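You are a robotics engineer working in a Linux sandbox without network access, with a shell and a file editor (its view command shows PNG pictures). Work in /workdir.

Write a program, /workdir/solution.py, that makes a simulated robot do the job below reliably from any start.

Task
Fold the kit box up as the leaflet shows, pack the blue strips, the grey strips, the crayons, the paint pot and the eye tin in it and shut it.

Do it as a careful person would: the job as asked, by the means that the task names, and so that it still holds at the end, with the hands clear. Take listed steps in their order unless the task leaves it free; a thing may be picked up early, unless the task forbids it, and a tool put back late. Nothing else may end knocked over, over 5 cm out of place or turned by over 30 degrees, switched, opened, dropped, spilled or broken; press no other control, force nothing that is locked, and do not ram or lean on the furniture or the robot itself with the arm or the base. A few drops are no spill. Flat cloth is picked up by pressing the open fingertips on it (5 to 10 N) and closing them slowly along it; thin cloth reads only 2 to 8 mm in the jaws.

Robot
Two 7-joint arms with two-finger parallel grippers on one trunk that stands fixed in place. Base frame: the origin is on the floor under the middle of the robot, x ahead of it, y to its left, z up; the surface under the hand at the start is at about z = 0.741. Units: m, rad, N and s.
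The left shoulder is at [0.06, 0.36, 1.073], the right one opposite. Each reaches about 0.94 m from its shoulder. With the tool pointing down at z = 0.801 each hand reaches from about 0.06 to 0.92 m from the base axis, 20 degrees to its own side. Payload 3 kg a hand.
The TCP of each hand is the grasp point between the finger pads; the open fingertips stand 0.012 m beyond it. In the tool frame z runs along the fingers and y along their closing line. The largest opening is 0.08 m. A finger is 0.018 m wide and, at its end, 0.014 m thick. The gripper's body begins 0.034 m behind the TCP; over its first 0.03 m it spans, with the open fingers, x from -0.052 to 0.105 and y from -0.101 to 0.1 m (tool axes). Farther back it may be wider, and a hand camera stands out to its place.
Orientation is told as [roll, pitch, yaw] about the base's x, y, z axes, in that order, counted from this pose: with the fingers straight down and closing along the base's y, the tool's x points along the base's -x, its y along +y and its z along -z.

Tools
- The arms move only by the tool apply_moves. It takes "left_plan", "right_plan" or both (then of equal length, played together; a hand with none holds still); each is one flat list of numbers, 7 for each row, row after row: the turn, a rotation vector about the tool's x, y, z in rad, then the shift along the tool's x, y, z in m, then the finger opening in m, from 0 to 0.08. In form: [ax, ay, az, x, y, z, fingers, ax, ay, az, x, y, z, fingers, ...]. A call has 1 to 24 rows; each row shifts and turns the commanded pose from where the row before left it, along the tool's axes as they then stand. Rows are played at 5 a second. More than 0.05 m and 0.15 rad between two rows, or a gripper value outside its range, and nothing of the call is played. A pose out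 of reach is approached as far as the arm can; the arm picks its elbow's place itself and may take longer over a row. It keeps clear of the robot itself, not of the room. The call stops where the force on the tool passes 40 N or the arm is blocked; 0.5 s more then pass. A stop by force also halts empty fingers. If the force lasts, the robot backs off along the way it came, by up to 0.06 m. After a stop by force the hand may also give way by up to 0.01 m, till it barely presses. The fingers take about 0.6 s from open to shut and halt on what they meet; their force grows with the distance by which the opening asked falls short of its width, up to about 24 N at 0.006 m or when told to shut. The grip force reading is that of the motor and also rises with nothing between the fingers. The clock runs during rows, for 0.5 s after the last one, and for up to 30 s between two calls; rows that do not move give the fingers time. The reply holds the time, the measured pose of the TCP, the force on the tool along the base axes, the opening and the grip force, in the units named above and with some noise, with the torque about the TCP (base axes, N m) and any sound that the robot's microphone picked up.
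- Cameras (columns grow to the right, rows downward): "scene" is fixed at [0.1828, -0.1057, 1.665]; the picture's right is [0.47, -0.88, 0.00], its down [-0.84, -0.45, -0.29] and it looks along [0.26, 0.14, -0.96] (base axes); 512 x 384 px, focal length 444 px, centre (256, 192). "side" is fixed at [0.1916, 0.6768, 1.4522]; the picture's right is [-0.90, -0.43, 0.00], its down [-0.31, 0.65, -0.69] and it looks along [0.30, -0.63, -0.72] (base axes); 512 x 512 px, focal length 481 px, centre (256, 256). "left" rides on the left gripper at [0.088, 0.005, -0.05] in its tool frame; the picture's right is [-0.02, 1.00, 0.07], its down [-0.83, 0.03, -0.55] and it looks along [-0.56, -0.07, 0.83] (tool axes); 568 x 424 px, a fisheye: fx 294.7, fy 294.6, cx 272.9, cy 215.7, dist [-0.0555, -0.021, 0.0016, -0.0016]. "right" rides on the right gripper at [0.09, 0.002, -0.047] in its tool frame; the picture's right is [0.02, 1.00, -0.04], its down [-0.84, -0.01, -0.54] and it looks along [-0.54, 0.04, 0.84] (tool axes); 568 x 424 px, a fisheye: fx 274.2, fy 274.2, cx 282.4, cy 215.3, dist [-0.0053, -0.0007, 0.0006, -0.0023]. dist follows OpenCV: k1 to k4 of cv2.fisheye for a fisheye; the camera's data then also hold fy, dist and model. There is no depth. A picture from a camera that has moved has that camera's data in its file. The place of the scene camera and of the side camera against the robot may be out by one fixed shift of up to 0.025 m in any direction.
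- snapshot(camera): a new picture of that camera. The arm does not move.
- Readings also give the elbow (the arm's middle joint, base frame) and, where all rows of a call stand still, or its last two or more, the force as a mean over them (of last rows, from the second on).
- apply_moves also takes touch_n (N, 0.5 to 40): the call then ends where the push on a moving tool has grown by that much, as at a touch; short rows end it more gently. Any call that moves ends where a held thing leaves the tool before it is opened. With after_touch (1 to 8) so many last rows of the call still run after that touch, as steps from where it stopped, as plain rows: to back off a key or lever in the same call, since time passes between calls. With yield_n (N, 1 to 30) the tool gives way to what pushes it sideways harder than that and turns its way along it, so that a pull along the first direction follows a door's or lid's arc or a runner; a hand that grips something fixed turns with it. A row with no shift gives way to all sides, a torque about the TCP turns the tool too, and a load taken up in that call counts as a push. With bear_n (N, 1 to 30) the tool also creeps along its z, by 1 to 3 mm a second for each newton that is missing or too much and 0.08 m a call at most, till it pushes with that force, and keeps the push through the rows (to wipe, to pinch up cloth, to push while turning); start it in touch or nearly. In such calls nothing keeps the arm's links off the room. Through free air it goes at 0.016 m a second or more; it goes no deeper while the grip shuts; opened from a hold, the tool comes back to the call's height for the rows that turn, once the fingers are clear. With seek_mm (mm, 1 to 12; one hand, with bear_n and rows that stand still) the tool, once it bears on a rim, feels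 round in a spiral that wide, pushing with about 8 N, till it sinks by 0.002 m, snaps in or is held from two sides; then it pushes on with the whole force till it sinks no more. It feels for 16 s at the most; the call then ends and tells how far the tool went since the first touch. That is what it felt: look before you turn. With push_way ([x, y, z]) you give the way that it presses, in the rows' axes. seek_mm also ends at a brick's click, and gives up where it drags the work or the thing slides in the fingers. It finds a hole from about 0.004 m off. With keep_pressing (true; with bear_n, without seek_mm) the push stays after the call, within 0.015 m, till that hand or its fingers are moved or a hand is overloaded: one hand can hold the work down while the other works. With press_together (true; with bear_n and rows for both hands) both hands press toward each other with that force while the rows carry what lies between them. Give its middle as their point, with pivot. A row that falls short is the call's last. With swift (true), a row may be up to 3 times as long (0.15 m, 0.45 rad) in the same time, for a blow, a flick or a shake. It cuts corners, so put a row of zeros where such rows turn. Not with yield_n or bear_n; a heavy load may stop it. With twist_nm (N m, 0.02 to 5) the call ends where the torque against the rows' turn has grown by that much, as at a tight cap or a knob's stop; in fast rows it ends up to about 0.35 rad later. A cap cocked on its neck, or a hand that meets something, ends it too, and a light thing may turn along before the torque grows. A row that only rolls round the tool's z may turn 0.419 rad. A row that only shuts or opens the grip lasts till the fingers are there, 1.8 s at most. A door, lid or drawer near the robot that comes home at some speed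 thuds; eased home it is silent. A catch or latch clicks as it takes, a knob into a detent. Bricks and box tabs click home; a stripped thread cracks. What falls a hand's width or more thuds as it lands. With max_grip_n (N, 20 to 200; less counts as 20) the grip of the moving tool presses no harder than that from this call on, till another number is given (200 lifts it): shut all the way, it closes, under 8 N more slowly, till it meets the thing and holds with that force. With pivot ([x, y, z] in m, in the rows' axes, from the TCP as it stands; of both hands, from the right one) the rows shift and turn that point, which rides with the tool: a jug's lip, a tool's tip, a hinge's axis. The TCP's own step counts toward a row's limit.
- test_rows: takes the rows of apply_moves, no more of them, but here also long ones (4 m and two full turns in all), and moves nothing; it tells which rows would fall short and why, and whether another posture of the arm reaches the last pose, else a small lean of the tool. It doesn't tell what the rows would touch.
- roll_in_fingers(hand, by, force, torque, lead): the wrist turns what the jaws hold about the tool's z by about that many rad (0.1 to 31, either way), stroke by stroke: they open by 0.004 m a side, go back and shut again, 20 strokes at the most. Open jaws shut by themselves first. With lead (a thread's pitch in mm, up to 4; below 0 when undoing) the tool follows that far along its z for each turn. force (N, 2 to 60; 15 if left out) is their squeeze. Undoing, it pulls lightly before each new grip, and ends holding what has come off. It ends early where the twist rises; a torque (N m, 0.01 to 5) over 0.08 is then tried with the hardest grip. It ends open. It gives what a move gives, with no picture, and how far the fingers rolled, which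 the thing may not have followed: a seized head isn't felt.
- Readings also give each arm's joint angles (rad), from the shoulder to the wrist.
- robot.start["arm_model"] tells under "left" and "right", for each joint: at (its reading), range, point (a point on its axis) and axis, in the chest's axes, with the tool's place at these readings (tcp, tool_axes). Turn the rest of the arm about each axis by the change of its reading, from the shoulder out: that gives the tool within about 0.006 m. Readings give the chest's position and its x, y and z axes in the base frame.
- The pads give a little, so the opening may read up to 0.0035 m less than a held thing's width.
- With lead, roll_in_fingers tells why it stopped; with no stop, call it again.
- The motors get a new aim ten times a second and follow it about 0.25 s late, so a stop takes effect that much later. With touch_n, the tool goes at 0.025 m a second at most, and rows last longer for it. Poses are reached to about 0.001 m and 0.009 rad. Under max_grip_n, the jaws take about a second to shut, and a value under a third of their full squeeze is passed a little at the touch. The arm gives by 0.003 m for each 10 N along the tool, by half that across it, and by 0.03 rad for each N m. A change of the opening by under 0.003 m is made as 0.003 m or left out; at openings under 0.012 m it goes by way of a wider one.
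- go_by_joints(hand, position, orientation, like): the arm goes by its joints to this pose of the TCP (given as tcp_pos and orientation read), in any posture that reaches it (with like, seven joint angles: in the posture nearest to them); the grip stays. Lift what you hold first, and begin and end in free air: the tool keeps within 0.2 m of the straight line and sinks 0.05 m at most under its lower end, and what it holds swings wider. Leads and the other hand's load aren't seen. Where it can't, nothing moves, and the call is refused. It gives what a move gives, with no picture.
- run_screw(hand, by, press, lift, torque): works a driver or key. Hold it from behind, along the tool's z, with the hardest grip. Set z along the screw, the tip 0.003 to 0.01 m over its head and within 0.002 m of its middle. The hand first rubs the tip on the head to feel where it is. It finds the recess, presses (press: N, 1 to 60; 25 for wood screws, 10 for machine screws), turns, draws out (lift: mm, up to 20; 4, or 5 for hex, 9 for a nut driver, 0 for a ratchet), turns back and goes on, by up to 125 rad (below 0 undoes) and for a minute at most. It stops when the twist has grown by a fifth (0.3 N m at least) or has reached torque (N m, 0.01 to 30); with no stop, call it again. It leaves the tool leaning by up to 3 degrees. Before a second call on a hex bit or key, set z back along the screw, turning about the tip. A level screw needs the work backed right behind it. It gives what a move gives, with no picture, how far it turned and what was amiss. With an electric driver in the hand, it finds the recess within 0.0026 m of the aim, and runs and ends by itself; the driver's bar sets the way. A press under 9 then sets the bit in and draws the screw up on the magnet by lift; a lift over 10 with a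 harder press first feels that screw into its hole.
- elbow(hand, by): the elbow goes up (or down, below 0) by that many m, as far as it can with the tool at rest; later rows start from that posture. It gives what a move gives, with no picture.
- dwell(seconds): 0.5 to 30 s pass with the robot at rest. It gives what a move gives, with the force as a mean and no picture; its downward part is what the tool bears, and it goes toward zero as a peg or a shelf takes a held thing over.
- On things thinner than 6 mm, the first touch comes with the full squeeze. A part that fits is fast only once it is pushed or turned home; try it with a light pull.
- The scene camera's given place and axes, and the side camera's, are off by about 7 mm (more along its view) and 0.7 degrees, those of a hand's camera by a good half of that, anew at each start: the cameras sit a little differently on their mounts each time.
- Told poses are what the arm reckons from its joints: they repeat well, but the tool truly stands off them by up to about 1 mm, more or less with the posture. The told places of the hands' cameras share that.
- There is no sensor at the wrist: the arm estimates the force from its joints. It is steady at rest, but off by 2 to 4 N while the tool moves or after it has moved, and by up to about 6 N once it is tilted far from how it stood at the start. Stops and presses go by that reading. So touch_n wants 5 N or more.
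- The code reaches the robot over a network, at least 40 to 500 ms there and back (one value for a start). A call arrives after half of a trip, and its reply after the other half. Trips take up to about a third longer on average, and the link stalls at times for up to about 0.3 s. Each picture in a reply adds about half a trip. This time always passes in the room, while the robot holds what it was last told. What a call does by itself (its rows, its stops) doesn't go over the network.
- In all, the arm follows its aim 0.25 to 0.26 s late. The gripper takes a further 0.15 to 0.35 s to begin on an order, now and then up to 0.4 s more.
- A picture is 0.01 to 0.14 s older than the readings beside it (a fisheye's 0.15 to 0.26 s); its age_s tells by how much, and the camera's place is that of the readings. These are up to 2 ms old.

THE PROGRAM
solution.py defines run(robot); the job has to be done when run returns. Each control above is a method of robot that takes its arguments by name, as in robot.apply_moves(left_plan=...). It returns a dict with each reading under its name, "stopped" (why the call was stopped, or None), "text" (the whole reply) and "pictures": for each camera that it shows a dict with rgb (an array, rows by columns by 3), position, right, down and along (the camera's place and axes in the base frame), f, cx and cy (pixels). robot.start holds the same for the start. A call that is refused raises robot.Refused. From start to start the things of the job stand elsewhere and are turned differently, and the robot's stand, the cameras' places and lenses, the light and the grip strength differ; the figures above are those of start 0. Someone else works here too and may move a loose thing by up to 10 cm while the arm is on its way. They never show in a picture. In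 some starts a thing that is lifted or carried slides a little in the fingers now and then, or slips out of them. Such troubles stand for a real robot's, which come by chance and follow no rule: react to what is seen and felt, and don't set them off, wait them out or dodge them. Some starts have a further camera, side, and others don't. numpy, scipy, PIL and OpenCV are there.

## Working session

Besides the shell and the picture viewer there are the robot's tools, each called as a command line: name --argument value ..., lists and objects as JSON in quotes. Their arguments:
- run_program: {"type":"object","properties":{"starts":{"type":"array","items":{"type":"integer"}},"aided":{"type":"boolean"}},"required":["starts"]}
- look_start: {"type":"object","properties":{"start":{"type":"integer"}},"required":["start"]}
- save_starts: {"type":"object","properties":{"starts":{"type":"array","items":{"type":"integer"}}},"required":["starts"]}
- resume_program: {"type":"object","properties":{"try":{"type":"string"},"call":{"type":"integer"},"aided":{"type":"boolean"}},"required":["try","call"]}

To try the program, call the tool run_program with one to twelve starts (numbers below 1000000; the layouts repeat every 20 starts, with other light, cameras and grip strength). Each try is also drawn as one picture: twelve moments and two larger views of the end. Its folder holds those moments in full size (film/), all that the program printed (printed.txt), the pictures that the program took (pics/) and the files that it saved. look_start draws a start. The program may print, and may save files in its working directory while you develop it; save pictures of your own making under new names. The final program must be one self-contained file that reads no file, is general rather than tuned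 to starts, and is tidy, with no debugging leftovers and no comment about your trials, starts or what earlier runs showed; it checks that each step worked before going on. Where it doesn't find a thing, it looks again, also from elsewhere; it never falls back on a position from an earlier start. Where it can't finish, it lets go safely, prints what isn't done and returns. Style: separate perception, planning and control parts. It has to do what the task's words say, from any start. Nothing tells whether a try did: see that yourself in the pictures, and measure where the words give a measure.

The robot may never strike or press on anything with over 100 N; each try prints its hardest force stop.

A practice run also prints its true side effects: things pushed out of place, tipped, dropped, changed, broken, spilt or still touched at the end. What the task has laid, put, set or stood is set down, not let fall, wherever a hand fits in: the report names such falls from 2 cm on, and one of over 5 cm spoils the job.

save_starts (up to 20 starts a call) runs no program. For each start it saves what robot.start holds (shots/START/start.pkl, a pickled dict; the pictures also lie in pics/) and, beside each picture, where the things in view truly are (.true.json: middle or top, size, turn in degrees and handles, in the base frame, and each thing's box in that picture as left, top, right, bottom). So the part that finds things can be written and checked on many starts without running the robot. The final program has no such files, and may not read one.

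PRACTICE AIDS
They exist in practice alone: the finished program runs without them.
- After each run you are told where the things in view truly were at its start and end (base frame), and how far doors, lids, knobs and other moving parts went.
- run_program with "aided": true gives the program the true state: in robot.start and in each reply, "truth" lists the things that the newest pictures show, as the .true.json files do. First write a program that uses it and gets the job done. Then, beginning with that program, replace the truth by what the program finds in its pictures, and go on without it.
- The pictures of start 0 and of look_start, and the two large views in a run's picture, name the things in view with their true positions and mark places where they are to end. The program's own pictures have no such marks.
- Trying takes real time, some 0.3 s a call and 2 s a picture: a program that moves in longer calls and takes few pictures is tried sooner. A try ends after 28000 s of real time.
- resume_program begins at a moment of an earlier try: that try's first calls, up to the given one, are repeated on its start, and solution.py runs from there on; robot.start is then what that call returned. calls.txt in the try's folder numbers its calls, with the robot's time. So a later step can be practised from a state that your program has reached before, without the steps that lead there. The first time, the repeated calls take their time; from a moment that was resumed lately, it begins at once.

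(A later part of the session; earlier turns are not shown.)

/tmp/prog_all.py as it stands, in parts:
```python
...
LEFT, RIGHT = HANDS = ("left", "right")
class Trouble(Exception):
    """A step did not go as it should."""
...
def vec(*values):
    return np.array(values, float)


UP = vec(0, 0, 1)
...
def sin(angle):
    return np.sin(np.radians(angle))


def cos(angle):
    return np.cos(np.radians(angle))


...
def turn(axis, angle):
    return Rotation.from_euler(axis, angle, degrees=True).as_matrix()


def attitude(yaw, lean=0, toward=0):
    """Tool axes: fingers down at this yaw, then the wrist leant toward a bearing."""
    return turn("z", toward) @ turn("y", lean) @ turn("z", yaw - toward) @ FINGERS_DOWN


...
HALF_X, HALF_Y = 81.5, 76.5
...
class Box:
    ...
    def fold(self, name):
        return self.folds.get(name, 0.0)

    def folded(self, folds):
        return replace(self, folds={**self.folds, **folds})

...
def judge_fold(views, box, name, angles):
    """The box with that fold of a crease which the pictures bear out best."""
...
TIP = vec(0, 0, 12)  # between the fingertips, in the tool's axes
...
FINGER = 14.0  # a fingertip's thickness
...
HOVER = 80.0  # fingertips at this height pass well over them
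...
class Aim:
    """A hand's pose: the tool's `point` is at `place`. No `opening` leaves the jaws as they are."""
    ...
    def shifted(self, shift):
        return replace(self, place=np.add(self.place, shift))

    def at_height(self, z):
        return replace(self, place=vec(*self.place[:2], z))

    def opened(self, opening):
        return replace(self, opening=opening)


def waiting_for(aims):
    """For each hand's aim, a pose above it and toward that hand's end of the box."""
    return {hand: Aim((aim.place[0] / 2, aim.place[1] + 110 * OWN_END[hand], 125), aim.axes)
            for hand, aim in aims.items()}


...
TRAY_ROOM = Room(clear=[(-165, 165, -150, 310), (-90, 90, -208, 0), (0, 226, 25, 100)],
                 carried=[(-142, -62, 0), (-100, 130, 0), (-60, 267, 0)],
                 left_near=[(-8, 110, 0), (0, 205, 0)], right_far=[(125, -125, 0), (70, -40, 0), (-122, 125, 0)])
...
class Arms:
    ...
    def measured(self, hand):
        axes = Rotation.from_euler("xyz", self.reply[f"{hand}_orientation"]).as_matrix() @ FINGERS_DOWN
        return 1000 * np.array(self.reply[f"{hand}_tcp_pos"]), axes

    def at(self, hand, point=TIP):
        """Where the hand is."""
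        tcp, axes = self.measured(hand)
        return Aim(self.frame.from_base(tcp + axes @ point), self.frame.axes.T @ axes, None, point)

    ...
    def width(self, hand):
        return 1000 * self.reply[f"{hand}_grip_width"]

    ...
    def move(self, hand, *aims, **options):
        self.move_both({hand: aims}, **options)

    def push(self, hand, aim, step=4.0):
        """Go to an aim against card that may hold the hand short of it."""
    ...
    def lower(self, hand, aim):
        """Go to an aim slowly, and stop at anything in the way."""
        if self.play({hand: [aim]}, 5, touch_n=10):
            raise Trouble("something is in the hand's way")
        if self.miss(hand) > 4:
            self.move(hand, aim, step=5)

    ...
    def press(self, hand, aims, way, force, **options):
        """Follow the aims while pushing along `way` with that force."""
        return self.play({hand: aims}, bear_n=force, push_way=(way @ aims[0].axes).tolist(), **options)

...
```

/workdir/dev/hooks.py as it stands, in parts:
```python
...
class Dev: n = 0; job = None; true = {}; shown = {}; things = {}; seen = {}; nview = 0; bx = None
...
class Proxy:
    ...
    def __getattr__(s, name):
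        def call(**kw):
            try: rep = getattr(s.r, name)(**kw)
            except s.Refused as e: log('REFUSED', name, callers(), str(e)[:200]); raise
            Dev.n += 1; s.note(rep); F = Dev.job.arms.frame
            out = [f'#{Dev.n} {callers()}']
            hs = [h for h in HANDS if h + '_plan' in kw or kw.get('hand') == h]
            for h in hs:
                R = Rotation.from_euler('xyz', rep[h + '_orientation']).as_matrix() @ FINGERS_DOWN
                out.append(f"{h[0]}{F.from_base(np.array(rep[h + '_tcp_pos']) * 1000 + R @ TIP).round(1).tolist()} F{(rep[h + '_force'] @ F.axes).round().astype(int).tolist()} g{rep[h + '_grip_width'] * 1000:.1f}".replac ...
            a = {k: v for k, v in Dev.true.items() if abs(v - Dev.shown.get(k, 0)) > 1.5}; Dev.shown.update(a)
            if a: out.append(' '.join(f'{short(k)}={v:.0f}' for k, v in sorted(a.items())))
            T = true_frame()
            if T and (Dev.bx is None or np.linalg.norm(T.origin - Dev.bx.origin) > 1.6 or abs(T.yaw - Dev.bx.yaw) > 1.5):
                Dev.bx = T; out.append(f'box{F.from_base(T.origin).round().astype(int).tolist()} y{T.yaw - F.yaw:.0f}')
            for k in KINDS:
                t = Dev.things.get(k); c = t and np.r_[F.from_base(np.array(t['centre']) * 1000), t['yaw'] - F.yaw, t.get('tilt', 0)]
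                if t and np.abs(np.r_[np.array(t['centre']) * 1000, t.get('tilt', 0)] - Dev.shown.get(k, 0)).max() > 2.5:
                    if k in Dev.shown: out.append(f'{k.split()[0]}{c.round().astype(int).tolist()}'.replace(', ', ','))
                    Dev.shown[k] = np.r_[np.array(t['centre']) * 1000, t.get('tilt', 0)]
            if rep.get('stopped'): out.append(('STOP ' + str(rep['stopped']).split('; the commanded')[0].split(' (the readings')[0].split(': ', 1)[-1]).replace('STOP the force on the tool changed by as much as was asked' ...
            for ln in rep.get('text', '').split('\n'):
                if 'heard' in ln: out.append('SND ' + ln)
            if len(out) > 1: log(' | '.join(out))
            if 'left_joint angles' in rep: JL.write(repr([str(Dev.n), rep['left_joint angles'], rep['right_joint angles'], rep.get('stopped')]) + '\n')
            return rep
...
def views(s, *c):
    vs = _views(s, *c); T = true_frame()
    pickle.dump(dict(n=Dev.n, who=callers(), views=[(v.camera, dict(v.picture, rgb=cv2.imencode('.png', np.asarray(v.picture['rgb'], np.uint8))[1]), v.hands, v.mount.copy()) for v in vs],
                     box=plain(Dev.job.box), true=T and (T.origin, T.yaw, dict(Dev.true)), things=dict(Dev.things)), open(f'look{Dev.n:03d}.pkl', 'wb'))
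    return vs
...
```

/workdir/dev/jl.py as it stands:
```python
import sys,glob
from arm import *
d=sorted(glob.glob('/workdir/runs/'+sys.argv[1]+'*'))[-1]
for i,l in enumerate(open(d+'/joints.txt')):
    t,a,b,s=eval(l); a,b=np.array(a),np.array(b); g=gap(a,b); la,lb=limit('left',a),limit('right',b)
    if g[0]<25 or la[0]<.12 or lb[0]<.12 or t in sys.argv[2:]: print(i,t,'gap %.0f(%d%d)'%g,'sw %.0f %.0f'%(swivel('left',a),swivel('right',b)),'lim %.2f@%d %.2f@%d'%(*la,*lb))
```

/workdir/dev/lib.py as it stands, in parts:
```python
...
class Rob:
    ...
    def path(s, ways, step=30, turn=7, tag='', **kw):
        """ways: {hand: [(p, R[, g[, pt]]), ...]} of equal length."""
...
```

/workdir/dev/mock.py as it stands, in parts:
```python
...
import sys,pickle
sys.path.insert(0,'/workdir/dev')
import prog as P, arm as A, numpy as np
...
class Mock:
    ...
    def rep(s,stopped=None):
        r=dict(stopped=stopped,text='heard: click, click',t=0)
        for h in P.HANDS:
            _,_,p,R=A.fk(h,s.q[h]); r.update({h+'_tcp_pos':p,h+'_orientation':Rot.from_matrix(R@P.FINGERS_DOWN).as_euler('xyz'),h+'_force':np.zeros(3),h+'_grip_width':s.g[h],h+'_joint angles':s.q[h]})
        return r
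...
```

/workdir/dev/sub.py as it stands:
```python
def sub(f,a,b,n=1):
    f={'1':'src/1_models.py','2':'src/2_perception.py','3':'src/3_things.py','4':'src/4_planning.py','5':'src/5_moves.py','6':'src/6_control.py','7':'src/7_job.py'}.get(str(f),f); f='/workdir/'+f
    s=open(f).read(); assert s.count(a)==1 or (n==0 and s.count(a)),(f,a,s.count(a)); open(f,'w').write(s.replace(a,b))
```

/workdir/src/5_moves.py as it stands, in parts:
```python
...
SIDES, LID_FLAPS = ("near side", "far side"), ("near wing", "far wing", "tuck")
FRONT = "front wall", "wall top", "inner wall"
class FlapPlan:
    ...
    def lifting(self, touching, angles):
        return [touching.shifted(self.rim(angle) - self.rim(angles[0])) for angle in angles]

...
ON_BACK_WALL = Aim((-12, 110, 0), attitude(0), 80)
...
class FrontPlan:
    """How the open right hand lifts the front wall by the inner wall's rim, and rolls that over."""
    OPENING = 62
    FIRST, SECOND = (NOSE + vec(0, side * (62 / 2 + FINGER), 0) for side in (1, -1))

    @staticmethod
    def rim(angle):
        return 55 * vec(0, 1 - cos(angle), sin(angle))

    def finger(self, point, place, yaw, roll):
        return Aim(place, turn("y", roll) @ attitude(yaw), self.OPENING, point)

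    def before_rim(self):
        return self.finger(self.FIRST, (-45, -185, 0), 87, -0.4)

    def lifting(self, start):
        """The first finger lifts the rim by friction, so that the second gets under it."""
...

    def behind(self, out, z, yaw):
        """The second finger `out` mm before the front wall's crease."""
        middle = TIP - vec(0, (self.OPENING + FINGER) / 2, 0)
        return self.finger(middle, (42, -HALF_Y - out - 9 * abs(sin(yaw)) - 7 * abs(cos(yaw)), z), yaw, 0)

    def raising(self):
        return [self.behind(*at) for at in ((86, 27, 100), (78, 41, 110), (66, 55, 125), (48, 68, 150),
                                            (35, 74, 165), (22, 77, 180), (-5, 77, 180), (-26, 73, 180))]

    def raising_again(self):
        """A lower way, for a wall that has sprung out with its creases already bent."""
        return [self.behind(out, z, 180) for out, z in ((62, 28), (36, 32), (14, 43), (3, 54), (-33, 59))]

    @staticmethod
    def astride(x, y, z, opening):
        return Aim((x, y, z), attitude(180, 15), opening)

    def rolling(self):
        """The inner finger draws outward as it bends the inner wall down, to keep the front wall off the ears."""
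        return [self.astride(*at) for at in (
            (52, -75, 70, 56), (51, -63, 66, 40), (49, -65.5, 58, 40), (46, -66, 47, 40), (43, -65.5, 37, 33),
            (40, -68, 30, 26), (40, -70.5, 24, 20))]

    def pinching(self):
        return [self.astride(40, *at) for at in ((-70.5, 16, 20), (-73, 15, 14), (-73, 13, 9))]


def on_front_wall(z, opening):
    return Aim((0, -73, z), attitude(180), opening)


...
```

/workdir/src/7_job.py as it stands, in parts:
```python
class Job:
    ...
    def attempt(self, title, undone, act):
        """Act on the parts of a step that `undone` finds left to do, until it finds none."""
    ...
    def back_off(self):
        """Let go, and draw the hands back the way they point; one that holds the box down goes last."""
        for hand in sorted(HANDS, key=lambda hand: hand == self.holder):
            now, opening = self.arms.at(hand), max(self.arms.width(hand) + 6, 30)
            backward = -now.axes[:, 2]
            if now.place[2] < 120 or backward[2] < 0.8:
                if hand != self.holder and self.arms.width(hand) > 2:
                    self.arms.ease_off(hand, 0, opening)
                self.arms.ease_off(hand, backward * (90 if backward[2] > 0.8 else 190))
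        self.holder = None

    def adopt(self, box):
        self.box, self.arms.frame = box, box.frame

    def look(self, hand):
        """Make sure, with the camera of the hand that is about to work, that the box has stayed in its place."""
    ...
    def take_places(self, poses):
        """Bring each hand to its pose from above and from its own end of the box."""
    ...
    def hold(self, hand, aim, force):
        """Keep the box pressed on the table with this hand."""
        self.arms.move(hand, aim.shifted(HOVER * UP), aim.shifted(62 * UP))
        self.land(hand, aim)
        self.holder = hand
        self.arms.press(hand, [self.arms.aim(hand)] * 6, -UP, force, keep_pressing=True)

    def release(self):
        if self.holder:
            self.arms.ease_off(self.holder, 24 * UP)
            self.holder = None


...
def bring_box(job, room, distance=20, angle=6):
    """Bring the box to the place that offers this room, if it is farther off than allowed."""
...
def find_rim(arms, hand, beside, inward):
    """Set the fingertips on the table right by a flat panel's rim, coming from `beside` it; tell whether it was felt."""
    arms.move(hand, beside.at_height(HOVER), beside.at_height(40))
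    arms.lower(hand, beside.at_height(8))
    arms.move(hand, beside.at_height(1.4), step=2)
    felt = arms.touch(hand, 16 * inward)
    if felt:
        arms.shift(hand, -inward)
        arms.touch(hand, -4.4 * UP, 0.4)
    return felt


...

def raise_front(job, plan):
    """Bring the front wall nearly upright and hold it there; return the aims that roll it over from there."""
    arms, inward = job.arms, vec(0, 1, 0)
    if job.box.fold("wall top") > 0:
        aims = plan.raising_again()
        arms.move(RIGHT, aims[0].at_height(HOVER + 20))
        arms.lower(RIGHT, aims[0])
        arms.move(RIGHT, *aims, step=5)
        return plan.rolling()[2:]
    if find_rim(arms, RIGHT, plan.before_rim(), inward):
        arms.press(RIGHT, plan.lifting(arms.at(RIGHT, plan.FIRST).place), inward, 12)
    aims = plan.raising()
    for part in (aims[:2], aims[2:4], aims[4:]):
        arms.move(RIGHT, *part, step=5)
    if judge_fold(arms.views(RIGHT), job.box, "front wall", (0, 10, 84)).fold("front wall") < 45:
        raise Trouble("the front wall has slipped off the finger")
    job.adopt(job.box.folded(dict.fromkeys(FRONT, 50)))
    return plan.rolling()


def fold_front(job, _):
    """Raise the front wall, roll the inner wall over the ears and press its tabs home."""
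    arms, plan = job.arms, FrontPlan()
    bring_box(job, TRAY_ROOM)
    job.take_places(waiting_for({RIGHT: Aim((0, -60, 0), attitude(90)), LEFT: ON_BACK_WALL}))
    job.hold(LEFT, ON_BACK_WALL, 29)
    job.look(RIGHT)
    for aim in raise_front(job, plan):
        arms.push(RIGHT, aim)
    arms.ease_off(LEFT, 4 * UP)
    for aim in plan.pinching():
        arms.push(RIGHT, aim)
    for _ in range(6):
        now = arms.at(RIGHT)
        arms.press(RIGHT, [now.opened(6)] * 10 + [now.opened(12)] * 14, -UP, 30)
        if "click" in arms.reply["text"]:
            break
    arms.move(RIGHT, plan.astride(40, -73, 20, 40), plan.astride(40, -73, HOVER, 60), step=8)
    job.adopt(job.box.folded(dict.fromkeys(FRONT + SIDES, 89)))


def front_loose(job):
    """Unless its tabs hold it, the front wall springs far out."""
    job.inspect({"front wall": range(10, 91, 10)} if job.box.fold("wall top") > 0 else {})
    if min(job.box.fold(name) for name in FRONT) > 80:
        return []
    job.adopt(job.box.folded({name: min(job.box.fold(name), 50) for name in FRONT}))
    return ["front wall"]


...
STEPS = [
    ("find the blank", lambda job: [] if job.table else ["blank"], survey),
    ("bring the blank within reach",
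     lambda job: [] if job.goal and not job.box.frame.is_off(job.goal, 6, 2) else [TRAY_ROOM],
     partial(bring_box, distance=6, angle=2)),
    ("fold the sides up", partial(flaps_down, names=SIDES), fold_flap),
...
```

```bash
cd /workdir && cat > /tmp/e.py <<'E'
import sys; sys.path.insert(0,'/workdir/dev')
from sub import sub
s=open('/workdir/src/7_job.py').read()
a=s.index('def raise_front(job'); b=s.index('def front_loose')
s=s[:a]+'''def raise_front(job, plan):
    """Lift the flat front wall by friction on the inner wall's rim, and push it nearly upright."""
    arms, inward = job.arms, vec(0, 1, 0)
    for _ in range(4):
        if not find_rim(arms, RIGHT, plan.before_rim(), inward):
            break
        arms.press(RIGHT, plan.lifting(arms.at(RIGHT, plan.FIRST).place), inward, 12)
        if arms.force(RIGHT) @ inward < -6:
            break
    aims = plan.raising()
    for part in (aims[:2], aims[2:4], aims[4:]):
        arms.move(RIGHT, *part, step=5)
    if judge_fold(arms.views(RIGHT), job.box, "front wall", (0, 10, 84)).fold("front wall") < 45:
        raise Trouble("the front wall has slipped off the finger")
    job.adopt(job.box.folded(dict.fromkeys(FRONT, 50)))
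    arms.move(RIGHT, *plan.reaching_over(), step=4, slack=7)


def raise_front_again(arms, plan):
    aims = plan.raising_again()
    arms.move(RIGHT, aims[0].at_height(HOVER + 20))
    arms.lower(RIGHT, aims[0])
    arms.move(RIGHT, *aims, step=5, slack=7)


def latch(arms):
    """Pinch the double wall together with no load on its tabs, then bear on it with the palm till they click."""
    for _ in range(6):
        for openings, force in (([3] * 10, 3), ([6] * 10 + [12] * 14, 30)):
            arms.press(RIGHT, [arms.at(RIGHT).opened(opening) for opening in openings], -UP, force)
            if "click" in arms.reply["text"]:
                return
    raise Trouble("the tabs have not clicked home")


def fold_front(job, _):
    """Raise the front wall, roll the inner wall over the ears and press its tabs home."""
    arms, plan, flat = job.arms, FrontPlan(), job.box.fold("wall top") == 0
    bring_box(job, TRAY_ROOM, *((20, 6) if flat else (45, 15)))
    job.take_places(waiting_for({RIGHT: Aim((0, -60, 0), attitude(90)), LEFT: ON_BACK_WALL}))
    job.hold(LEFT, ON_BACK_WALL, 22)
    job.look(RIGHT)
    if flat:
        raise_front(job, plan)
    else:
        raise_front_again(arms, plan)
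    for aim in plan.rolling():
        arms.push(RIGHT, aim)
    job.release()
    latch(arms)
    job.adopt(job.box.folded(dict.fromkeys(FRONT + SIDES, 89)))
    arms.move(RIGHT, *(arms.at(RIGHT).shifted(z * UP).opened(40) for z in (12, HOVER)), step=8)


'''+s[b:]
open('/workdir/src/7_job.py','w').write(s)
sub(7,'-4.4 * UP, 0.4)','-4.4 * UP, 0.4, 7)')
sub(7,'''            now, opening = self.arms.at(hand), max(self.arms.width(hand) + 6, 30)
''','''            now, opening = self.arms.at(hand), self.arms.width(hand) + (6 if self.things else 45)
''')
s=open('/workdir/src/5_moves.py').read()
a=s.index('    def behind(self'); b=s.index('def on_front_wall')
s=s[:a]+'''    def raising(self):
        middle = TIP - vec(0, (self.OPENING + FINGER) / 2, 0)
        return [self.finger(middle, (42, -HALF_Y - out - 9 * abs(sin(yaw)) - 7 * abs(cos(yaw)), z), yaw, 0)
                for out, z, yaw in ((86, 27, 100), (78, 41, 110), (66, 55, 125), (48, 68, 150), (35, 74, 165),
                                    (22, 77, 180), (-5, 77, 180), (-26, 73, 180))]

    def reaching_over(self):
        return [Aim((52, -75, 70), self.ASTRIDE, 56), Aim((51, -63, 66), self.ASTRIDE, 40),
                Aim((49, -65.5, 58), self.ASTRIDE, 40)]

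    def raising_again(self):
        """For a wall that has sprung out with its creases bent: the outer finger pushes, the inner one keeps high."""
        return [Aim((48, y, z), turn("x", tilt) @ self.ASTRIDE, opening, TIP + vec(0, opening / 2, 0))
                for y, z, tilt, opening in ((-138, 26, 15, 80), (-112, 26, 22, 80), (-92, 33, 30, 80),
                                            (-80, 38, 35, 80), (-80, 38, 35, 56), (-80, 39, 33, 56),
                                            (-80, 40, 25, 46), (-81, 43, 12, 40))]

    def rolling(self):
        """The inner finger draws outward as it bends the inner wall down, to keep the front wall off the ears."""
        return [Aim(place, self.ASTRIDE, opening) for *place, opening in (
            (46, -66, 47, 40), (43, -65.5, 37, 33), (40, -68, 30, 26), (40, -70.5, 24, 20), (40, -70.5, 19, 20))]


'''+s[b:]
open('/workdir/src/5_moves.py','w').write(s)
sub(5,'''    OPENING = 62
''','''    OPENING, ASTRIDE = 62, attitude(180, 15)
''')
sub('dev/hooks.py','''            a = {k: v for k, v in Dev.true.items() if abs''','''            h = Dev.job.holder
            if h and h not in hs and hs: out.append(f"H{(rep[h + '_force'] @ F.axes).round().astype(int).tolist()}".replace(', ', ','))
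            a = {k: v for k, v in Dev.true.items() if abs''')
E
python3 /tmp/e.py; cd dev; python3 mock.py 4 4 442,210,0 490,120,0; cd ..; cat > dev/refront.py <<'E'
_run = run
def run(robot):
    def prep():
        j = Dev.job; j.arms.reply = robot.start; j.arms.sent = {h: j.arms.measured(h) for h in HANDS}; j.arms.opening = {h: j.arms.width(h) for h in HANDS}
        j.adopt(j.box.folded(dict.fromkeys(FRONT, 50))); j.attempt(*old)
    old = STEPS[4]; prep.__name__ = old[0]; STEPS[4] = prep
    _run(robot)
E
./mk 066_start47 4 with=refront
```

```text
frame 442 210 0
    lock the front wall lim 10 take_places:1205 | hands 6 raise_front:1436
frame 490 120 0
    lock the front wall lim 10 take_places:1205 | hands 6 raise_front:1436
resume 066_start47 call 182 lock the front wall
```

resume_program --try "066_start47" --call 235 --aided true

```text
start 47: the program ran to its end; ended at 653 s after 70 calls; force stops 0; side effects: none; picture: runs/067_start47/film.png
truly, at the start (base frame, m): kit box middle [0.462, 0.212, 0.747], turned -4.0 degrees; blue strips middle [0.59, -0.084, 0.763], turned -85.0 degrees; kit box inside top [0.462, 0.214, 0.749], turned -4.0 degrees; grey strips middle [0.533, -0.088, 0.763], turned 85.0 degrees; crayons middle [0.408, -0.098, 0.763], turned 88.0 degrees; paint pot middle [0.462, -0.067, 0.771], turned 87.0 degrees; eye tin middle [0.47, -0.125, 0.765], turned 0.0 degrees; packing board middle [0.508, -0.097, 0.75], turned -89.0 degrees; kit box back wall middle [0.469, 0.312, 0.747], turned to -0.0 degrees (shut 90.0, open 0.0); kit box left back ear middle [0.365, 0.319, 0.747], turned to 0.0 degrees (shut 90.0, open 0.0); kit box inner wall middle [0.451, 0.059, 0.747], turned to 0.0 degrees (shut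 90.0, open 0.0); kit box left side middle [0.357, 0.22, 0.747], turned to 0.0 degrees (shut 90.0, open 0.0); kit box right back ear middle [0.574, 0.304, 0.747], turned to 0.0 degrees (shut 90.0, open 0.0); kit box right side middle [0.567, 0.204, 0.747], turned to 0.0 degrees (shut 90.0, open 0.0); kit box lid middle [0.476, 0.407, 0.747], turned to 0.0 degrees (shut 90.0, open 0.0); kit box wall top middle [0.453, 0.085, 0.747], turned to -0.0 degrees (shut 90.0, open 0.0)
truly, at the end (base frame, m): kit box middle [0.454, 0.208, 0.748], turned 1.0 degrees; blue strips middle [0.59, -0.084, 0.763], turned -85.0 degrees; kit box inside top [0.453, 0.21, 0.749], turned 1.0 degrees; grey strips middle [0.533, -0.088, 0.763], turned 85.0 degrees; crayons middle [0.408, -0.098, 0.763], turned 88.0 degrees; paint pot middle [0.462, -0.067, 0.771], turned 87.0 degrees; eye tin middle [0.47, -0.125, 0.765], turned 0.0 degrees; kit box inner wall middle [0.455, 0.126, 0.796], turned to 60.4 degrees (shut 90.0, open 0.0); kit box wall top middle [0.456, 0.103, 0.788], turned to 55.5 degrees (shut 90.0, open 0.0); kit box lid flap middle [0.448, 0.494, 0.748], turned to 0.4 degrees (shut 90.0, open 0.0); kit box left front ear middle [0.402, 0.134, 0.772], turned to 90.3 degrees (shut 90.0, open 0.0); kit box front wall middle [0.455, 0.116, 0.766], turned to 51.2 degrees (shut 90.0, open 0.0); kit box lid middle [0.45, 0.403, 0.747], turned to 0.0 degrees (shut 90.0, open 0.0); kit box right front ear middle [0.509, 0.134, 0.772], turned to 87.3 degrees (shut 90.0, open 0.0); kit box left side middle [0.371, 0.206, 0.771], turned to 87.3 degrees (shut 90.0, open 0.0); kit box right side middle [0.536, 0.21, 0.771], turned to 87.2 degrees (shut 90.0, open 0.0)
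truly, parts that move: kit box back wall turns from 90 (shut) to 0 (open) degrees: -0 at the start, -0.8 to -0 on the way, -0 at the end; kit box left back ear turns from 90 (shut) to 0 (open) degrees: 0 at the start, -12.3 to 162.5 on the way, 89.1 at the end; kit box inner wall turns from 90 (shut) to 0 (open) degrees: 0 at the start, 0 to 102.1 on the way, 60.4 at the end; kit box left side turns from 90 (shut) to 0 (open) degrees: 0 at the start, 0 to 145.4 on the way, 87.3 at the end; kit box right back ear turns from 90 (shut) to 0 (open) degrees: 0 at the start, -25.4 to 163.8 on the way, 88 at the end; kit box right side turns from 90 (shut) to 0 (open) degrees: 0 at the start, 0 to 145.2 on the way, 87.2 at the end; kit box lid turns from 90 (shut) to 0 (open) degrees: 0 at the start, 0 to 0.6 on the way, 0 at the end; kit box wall top turns from 90 (shut) to 0 (open) degrees: -0 at the start, -0 to 97.6 on the way, 55.5 at the end
FAILED lock the front wall could not lock the front wall
```

```bash
cd /workdir && ./lg 067 | cut -c1-170 | head -24; python3 dev/jl.py 067 | head -5
```

```text
067_start47
== 4 lock the front wall call 182 t=416.1
REFUSED apply_moves take_places<inspect 0.0802 is not a number from 0 to 0.08
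  SAY lock the front wall: 0.0802 is not a number from 0 to 0.08
#183 take_places<inspect | l[-0.2,269.9,124.9] F[1,2,1] g80.2 | r[0.1,-50.2,145.1] F[0,0,1] g79.4 | ffe=87 fs=87 FW=52 IW=60 nfe=88 ns=87 WT=54 | box[3, 4, 0] y1
#184 swing<take_places | l[0.1,250.0,124.8] F[-1,2,1] g80.2
#185 swing<take_places | r[0.1,-50.3,145.1] F[0,1,1] g79.4
  FIT#188 [453.7 209.9 746.6] y0.9 n401 0.90 err[-0.8 -0.9 -0.1] 0.1 
  FIT#188 [453.8 207.1 746.6] y0.8 n478 1.07 err[-0.8  1.9 -0.1] 0.2 FW=54~0.3(52)
#189 take_places<fold_front | l[0.1,248.1,124.7] F[0,2,1] g80.2 | r[-3.7,-170.0,145.3] F[1,0,0] g79.4
#190 swing<take_places | l[-6.0,219.9,125.0] F[0,3,1] g80.2
#191 swing<take_places | r[0.1,-170.4,124.9] F[-1,1,0] g79.4
#192 hold<fold_front | l[-11.9,108.9,61.8] F[0,3,1] g80.2 | fbe=88 nbe=89
#193 lower<land | l[-12.0,110.1,7.8] F[-1,2,1] g80.2
#194 touch<land | l[-11.8,109.9,3.0] F[-1,2,2] g79.8 | box[0, 1, -1] y0 | touch
#195 press<hold | l[-11.7,109.8,2.7] F[-4,5,24] g79.8
  FIT#197 [454.3 207.9 746.6] y0.9 n140 0.74 err[-0.3  0.1 -1.1] 0.1 
  FIT#197 [454.5 207.9 746.6] y1.0 n134 0.71 err[-0.5  0.1 -1.1] 0.0 
#198 raise_front_again<fold_front | r[47.4,-98.9,110.4] F[0,1,0] g79.4 | H[-4,5,21]
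#199 lower<raise_front_again | r[47.1,-98.5,42.2] F[0,0,2] g79.8 | H[-4,5,24] | IW=66 nfe=90 | touch
  SAY lock the front wall: something is in the hand's way
#200 ease_off<back_off | r[47.3,-99.8,42.3] F[-1,1,3] g79.8 | H[-4,5,23] | WT=56
#201 ease_off<back_off | r[70.0,-122.2,125.5] F[0,1,-1] g79.4 | H[-4,6,23] | IW=60
#202 ease_off<back_off | l[-12.5,109.4,85.5] F[1,2,0] g80.2
```

```bash
cd /workdir && cat > /tmp/e.py <<'E'
import sys; sys.path.insert(0,'/workdir/dev')
from sub import sub
sub(5,'(-138, 26, 15, 80), (-112, 26, 22, 80), (-92, 33, 30, 80)','(-134, 28, 25, 80), (-112, 28, 29, 80), (-92, 33, 33, 80)')
sub(7,'''def raise_front_again(arms, plan):
    aims = plan.raising_again()
    arms.move(RIGHT, aims[0].at_height(HOVER + 20))
    arms.lower(RIGHT, aims[0])
    arms.move(RIGHT, *aims, step=5, slack=7)


''','')
sub(7,'''        raise_front_again(arms, plan)
''','''        arms.move(RIGHT, plan.raising_again()[0].at_height(HOVER + 20))
        arms.move(RIGHT, *plan.raising_again(), step=5, slack=7)
''')
sub('dev/refront.py','j.arms.width(h)','min(80, j.arms.width(h))')
E
python3 /tmp/e.py; ./mk 066_start47 4 with=refront
```

```text
resume 066_start47 call 182 lock the front wall
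```

resume_program --try "066_start47" --call 235 --aided true

```text
start 47: the program ran to its end; ended at 1178 s after 341 calls; force stops 0; side effects: none; picture: runs/068_start47/film.png
truly, at the start (base frame, m): kit box middle [0.462, 0.212, 0.747], turned -4.0 degrees; blue strips middle [0.59, -0.084, 0.763], turned -85.0 degrees; kit box inside top [0.462, 0.214, 0.749], turned -4.0 degrees; grey strips middle [0.533, -0.088, 0.763], turned 85.0 degrees; crayons middle [0.408, -0.098, 0.763], turned 88.0 degrees; paint pot middle [0.462, -0.067, 0.771], turned 87.0 degrees; eye tin middle [0.47, -0.125, 0.765], turned 0.0 degrees; packing board middle [0.508, -0.097, 0.75], turned -89.0 degrees; kit box back wall middle [0.469, 0.312, 0.747], turned to -0.0 degrees (shut 90.0, open 0.0); kit box left back ear middle [0.365, 0.319, 0.747], turned to 0.0 degrees (shut 90.0, open 0.0); kit box inner wall middle [0.451, 0.059, 0.747], turned to 0.0 degrees (shut 90.0, open 0.0); kit box left side middle [0.357, 0.22, 0.747], turned to 0.0 degrees (shut 90.0, open 0.0); kit box right back ear middle [0.574, 0.304, 0.747], turned to 0.0 degrees (shut 90.0, open 0.0); kit box right side middle [0.567, 0.204, 0.747], turned to 0.0 degrees (shut 90.0, open 0.0); kit box lid middle [0.476, 0.407, 0.747], turned to 0.0 degrees (shut 90.0, open 0.0); kit box wall top middle [0.453, 0.085, 0.747], turned to -0.0 degrees (shut 90.0, open 0.0)
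truly, at the end (base frame, m): kit box middle [0.452, 0.206, 0.747], turned 0.0 degrees; kit box inside top [0.452, 0.208, 0.749], turned 0.0 degrees; kit box wall top middle [0.452, 0.133, 0.795], turned to 88.5 degrees (shut 90.0, open 0.0); kit box front wall middle [0.452, 0.13, 0.771], turned to 89.4 degrees (shut 90.0, open 0.0); kit box lid flap middle [0.452, 0.141, 0.779], turned to 88.0 degrees (shut 90.0, open 0.0); kit box inner wall middle [0.452, 0.137, 0.772], turned to 90.7 degrees (shut 90.0, open 0.0); kit box back wall middle [0.452, 0.284, 0.771], turned to 87.2 degrees (shut 90.0, open 0.0); kit box left front ear middle [0.4, 0.133, 0.771], turned to 89.6 degrees (shut 90.0, open 0.0); kit box left back ear middle [0.397, 0.28, 0.771], turned to 89.4 degrees (shut 90.0, open 0.0); kit box lid middle [0.452, 0.214, 0.796], turned to 91.3 degrees (shut 90.0, open 0.0); kit box right lid wing middle [0.529, 0.21, 0.778], turned to 91.4 degrees (shut 90.0, open 0.0); kit box left lid wing middle [0.376, 0.21, 0.778], turned to 91.7 degrees (shut 90.0, open 0.0); kit box right side middle [0.534, 0.206, 0.771], turned to 89.2 degrees (shut 90.0, open 0.0); kit box left side middle [0.37, 0.206, 0.771], turned to 89.2 degrees (shut 90.0, open 0.0); packing board middle [0.508, -0.097, 0.75], turned -89.0 degrees; box leaflet middle [0.776, 0.261, 0.879], turned -88.0 degrees
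truly, parts that move: kit box back wall turns from 90 (shut) to 0 (open) degrees: -0 at the start, -0.5 to 90.6 on the way, 87.2 at the end; kit box left back ear turns from 90 (shut) to 0 (open) degrees: 0 at the start, 0 to 90.1 on the way, 89.4 at the end; kit box inner wall turns from 90 (shut) to 0 (open) degrees: 0 at the start, 0 to 106.7 on the way, 90.7 at the end; kit box left side turns from 90 (shut) to 0 (open) degrees: 0 at the start, 0 to 89.3 on the way, 89.2 at the end; kit box right back ear turns from 90 (shut) to 0 (open) degrees: 0 at the start, 0 to 90.1 on the way, 89.4 at the end; kit box right side turns from 90 (shut) to 0 (open) degrees: 0 at the start, 0 to 89.3 on the way, 89.2 at the end; kit box lid turns from 90 (shut) to 0 (open) degrees: 0 at the start, -1.7 to 91.3 on the way, 91.3 at the end; kit box wall top turns from 90 (shut) to 0 (open) degrees: -0 at the start, -0 to 90.6 on the way, 88.5 at the end
```

```bash
cd /workdir && ./lg 068 | sed -n '/press<hold/,/== 5/p' | cut -c1-170 | sed -n '4,20p'; ./lg 068 "SAY|STOP|THING|blue\[|grey\[|crayons\[|paint\[|eye\[" | cut -c1-170 | grep -v "best_match\|0.00" | tail -42; ./mk
```

```text
#198 fold_front<prep | r[47.6,-97.9,117.6] F[0,1,0] g79.4 | H[-3,4,21]
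#199 fold_front<prep | r[47.4,-58.6,54.7] F[0,-1,0] g79.8 | H[-4,5,21] | FW=65
#200 fold_front<prep | r[47.3,-61.9,46.9] F[0,-1,0] g39.9 | H[-3,5,21] | FW=81
#201 push<fold_front | r[45.7,-65.7,47.5] F[-1,-1,0] g39.5 | H[-3,5,21] | FW=78
#202 push<fold_front | r[42.1,-65.1,38.0] F[0,0,1] g32.7 | H[-4,6,21] | ffe=89 FW=84 IW=72 WT=60
#203 push<fold_front | r[39.7,-67.7,31.0] F[-1,2,2] g25.8 | H[-3,5,20] | FW=87 IW=81 WT=69
#204 push<fold_front | r[39.3,-70.0,25.2] F[-2,2,0] g20.1 | H[-3,5,21] | IW=88 WT=76
#205 push<fold_front | r[39.2,-69.8,19.9] F[-1,3,1] g20.1 | H[-3,5,21] | FW=89 WT=79
#206 ease_off<release | l[-12.5,109.1,20.0] F[0,2,0] g80.2 | IW=85 | box[0, -1, 0] y0
#207 press<latch | r[38.9,-69.5,19.0] F[0,-1,3] g9.5 | IW=107 WT=74 | box[0, 4, 0] y0
#208 press<latch | r[41.3,-66.9,7.5] F[-3,-4,30] g12.5 | fs=89 FW=91 IW=90 nfe=90 WT=89 | SND heard: click, click
#209 fold_front<prep | r[40.9,-68.5,73.4] F[0,1,0] g40.3
#210 fold_front<prep | r[41.1,-66.9,87.0] F[1,1,1] g40.3
#211 take_places<inspect | l[-10.3,269.6,126.1] F[0,1,1] g80.2 | r[46.0,-63.8,124.7] F[0,2,0] g80.2
#212 swing<take_places | l[0.1,270.0,124.9] F[-3,3,0] g80.2
#213 swing<take_places | r[0.2,-50.0,144.8] F[1,0,0] g80.2 | ns=89
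  FIT#216 [455.2 211.6 746.6] y0.7 n252 1.15 err[-1.2  0.4 -0.1] 0.3 
  THING#389 grey strips 0.91 [  79.  -292.7   26.4] y85 tilt0 err[ 0.2  0.8 -0.1] 0 L-1.7
  THING#394 grey strips 0.21 
#395 carry<pack | r[78.6,-293.4,68.2] F[-2,1,0] g30.8 | grey[79,-295,71,85,0]
#396 carry<pack | r[4.5,1.7,67.5] F[0,0,0] g30.8 | grey[5,0,70,90,0]
#400 touch<set_down | r[4.6,2.1,15.9] F[1,2,0] g30.8 | grey[4,1,18,90,0]
#401 touch<set_down | r[5.4,1.7,8.8] F[0,2,1] g30.8 | grey[5,1,12,90,0] | touch
  THING#408 grey strips 0.97 [ 4.2  0.8 21.3] y90 tilt0 err[-0.1 -0.3 -0.1] -0 L-1.7
  THING#414 crayons 0.79 [ -46.1 -304.8   26.6] y88 tilt0 err[ 0.4 -0.9  0.1] -0 L0.0
  THING#414 paint pot 0.86 [   7.3 -273.    42.4] y87 tilt0 err[-0.1 -0.1  0.9] 0 L-1.0
  THING#414 eye tin 0.94 [  15.2 -331.4   30.8] y-0 tilt0 err[-0.3 -0.6  1.4] -0 L-0.9
  THING#417 crayons 0.63 [ -46.3 -304.9   26.6] y88 tilt0 err[ 0.2 -1.   0.1] -0 L0.0
  THING#422 crayons 0.79 [ -46.4 -303.9   26.6] y88 tilt0 err[ 0.1 -0.   0.1] -0 L0.0
#423 carry<pack | r[-46.8,-305.4,67.8] F[1,0,0] g42.9 | crayons[-47,-305,69,88,0]
#424 carry<pack | r[-24.8,-22.8,67.5] F[0,2,0] g42.9 | crayons[-25,-23,68,180,0]
  THING#426 crayons 0.70 [-23.7 -22.4  79.6] y180 tilt0 err[0.8 0.4 0.1] -0 L0.0
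#427 set_down<pack | r[-25.5,-22.0,68.5] F[0,1,0] g42.9 | crayons[-26,-22,70,180,0]
#428 touch<set_down | r[-25.4,-21.6,34.9] F[1,2,0] g42.9 | crayons[-25,-22,36,180,0]
#429 touch<set_down | r[-25.4,-21.9,29.5] F[0,1,1] g42.9 | crayons[-25,-22,31,180,0] | touch
  THING#436 crayons 0.66 [-27.9 -19.9  36.6] y179 tilt0 err[-1.1  1.9 -3.8] -1 L0.0
  THING#442 paint pot 0.83 [   7.4 -273.    42.2] y87 tilt0 err[-0.2 -0.2  0.8] 0 L-1.1
  THING#442 eye tin 0.95 [  15.3 -331.4   30.6] y-1 tilt1 err[-0.4 -0.6  1.1] -1 L-0.9
  THING#445 paint pot 0.81 [   7.7 -273.    42.2] y87 tilt0 err[ 0.1 -0.2  0.8] 0 L-1.1
  THING#450 paint pot 0.76 [   8.  -273.6   42.2] y87 tilt0 err[ 0.4 -0.8  0.8] 0 L-1.1
#451 carry<pack | r[7.6,-274.0,77.8] F[1,0,-1] g35.7 | paint[8,-273,78,87,0]
#452 carry<pack | r[45.8,19.4,77.2] F[0,1,1] g35.7 | paint[45,19,77,157,0]
  THING#454 paint pot 0.82 [46.3 19.  95.7] y157 tilt0 err[ 0.2 -0.2  1.3] 0 L-1.1
#456 touch<set_down | r[47.1,20.2,26.3] F[2,0,0] g35.7 | paint[46,20,26,157,0]
#457 touch<set_down | r[47.6,20.5,19.3] F[1,0,1] g35.7 | paint[47,20,19,157,0] | touch
  THING#464 paint pot 0.87 [46.4 20.5 36.6] y157 tilt0 err[-0.1  0.4  0.2] 0 L-1.1
  THING#470 eye tin 0.94 [  16.4 -331.5   30.7] y-0 tilt1 err[-0.1 -0.5  1.2] -0 L-1.0
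  THING#473 eye tin 0.89 [  16.3 -331.3   30.7] y-0 tilt1 err[-0.2 -0.3  1.3] -0 L-1.0
  THING#478 eye tin 0.83 [  17.  -331.6   30.7] y-0 tilt1 err[ 0.5 -0.6  1.2] -0 L-1.0
#479 carry<pack | r[16.3,-331.8,67.4] F[1,0,-1] g42.9 | eye[16,-332,71,0,0]
#480 carry<pack | r[-22.6,32.3,67.9] F[0,0,1] g42.9 | eye[-22,33,71,-20,0]
  THING#482 eye tin 0.75 [-22.4  30.8  84.6] y-21 tilt1 err[ 0.4 -2.1  1.1] -1 L-1.0
#484 touch<set_down | r[-22.3,32.9,34.5] F[0,1,0] g42.9 | eye[-22,34,38,-20,0]
#485 touch<set_down | r[-21.0,33.2,29.3] F[1,2,2] g42.9 | eye[-21,34,33,-21,0] | touch
  THING#492 eye tin 0.89 [-21.5  34.7  43.2] y-21 tilt0 err[ 0.6  0.5 -1.2] -0 L-1.0
#505 ease_off<release | r[0.3,-66.1,71.7] F[0,2,-1] g59.7 | l=36 | box[-2, -3, -1] y0 | grey[3,-2,12,89,0] | paint[45,17,19,157,0] | eye[-23,31,33,-21,0]
#507 lower_lid<shut | l[18.2,14.8,73.0] F[-1,4,2] g66.1 | l=69 | box[-1, 0, -1] y-1 | grey[4,1,12,89,0]
#508 lower_lid<shut | l[-21.8,49.9,54.5] F[-1,2,2] g66.1 | box[-3, 0, -1] y0 | paint[45,20,19,158,0]
#512 shut | l[-22.3,50.3,51.5] F[0,8,2] g66.1 | l=82 t=102 | crayons[-28,-19,31,-180,0]
```

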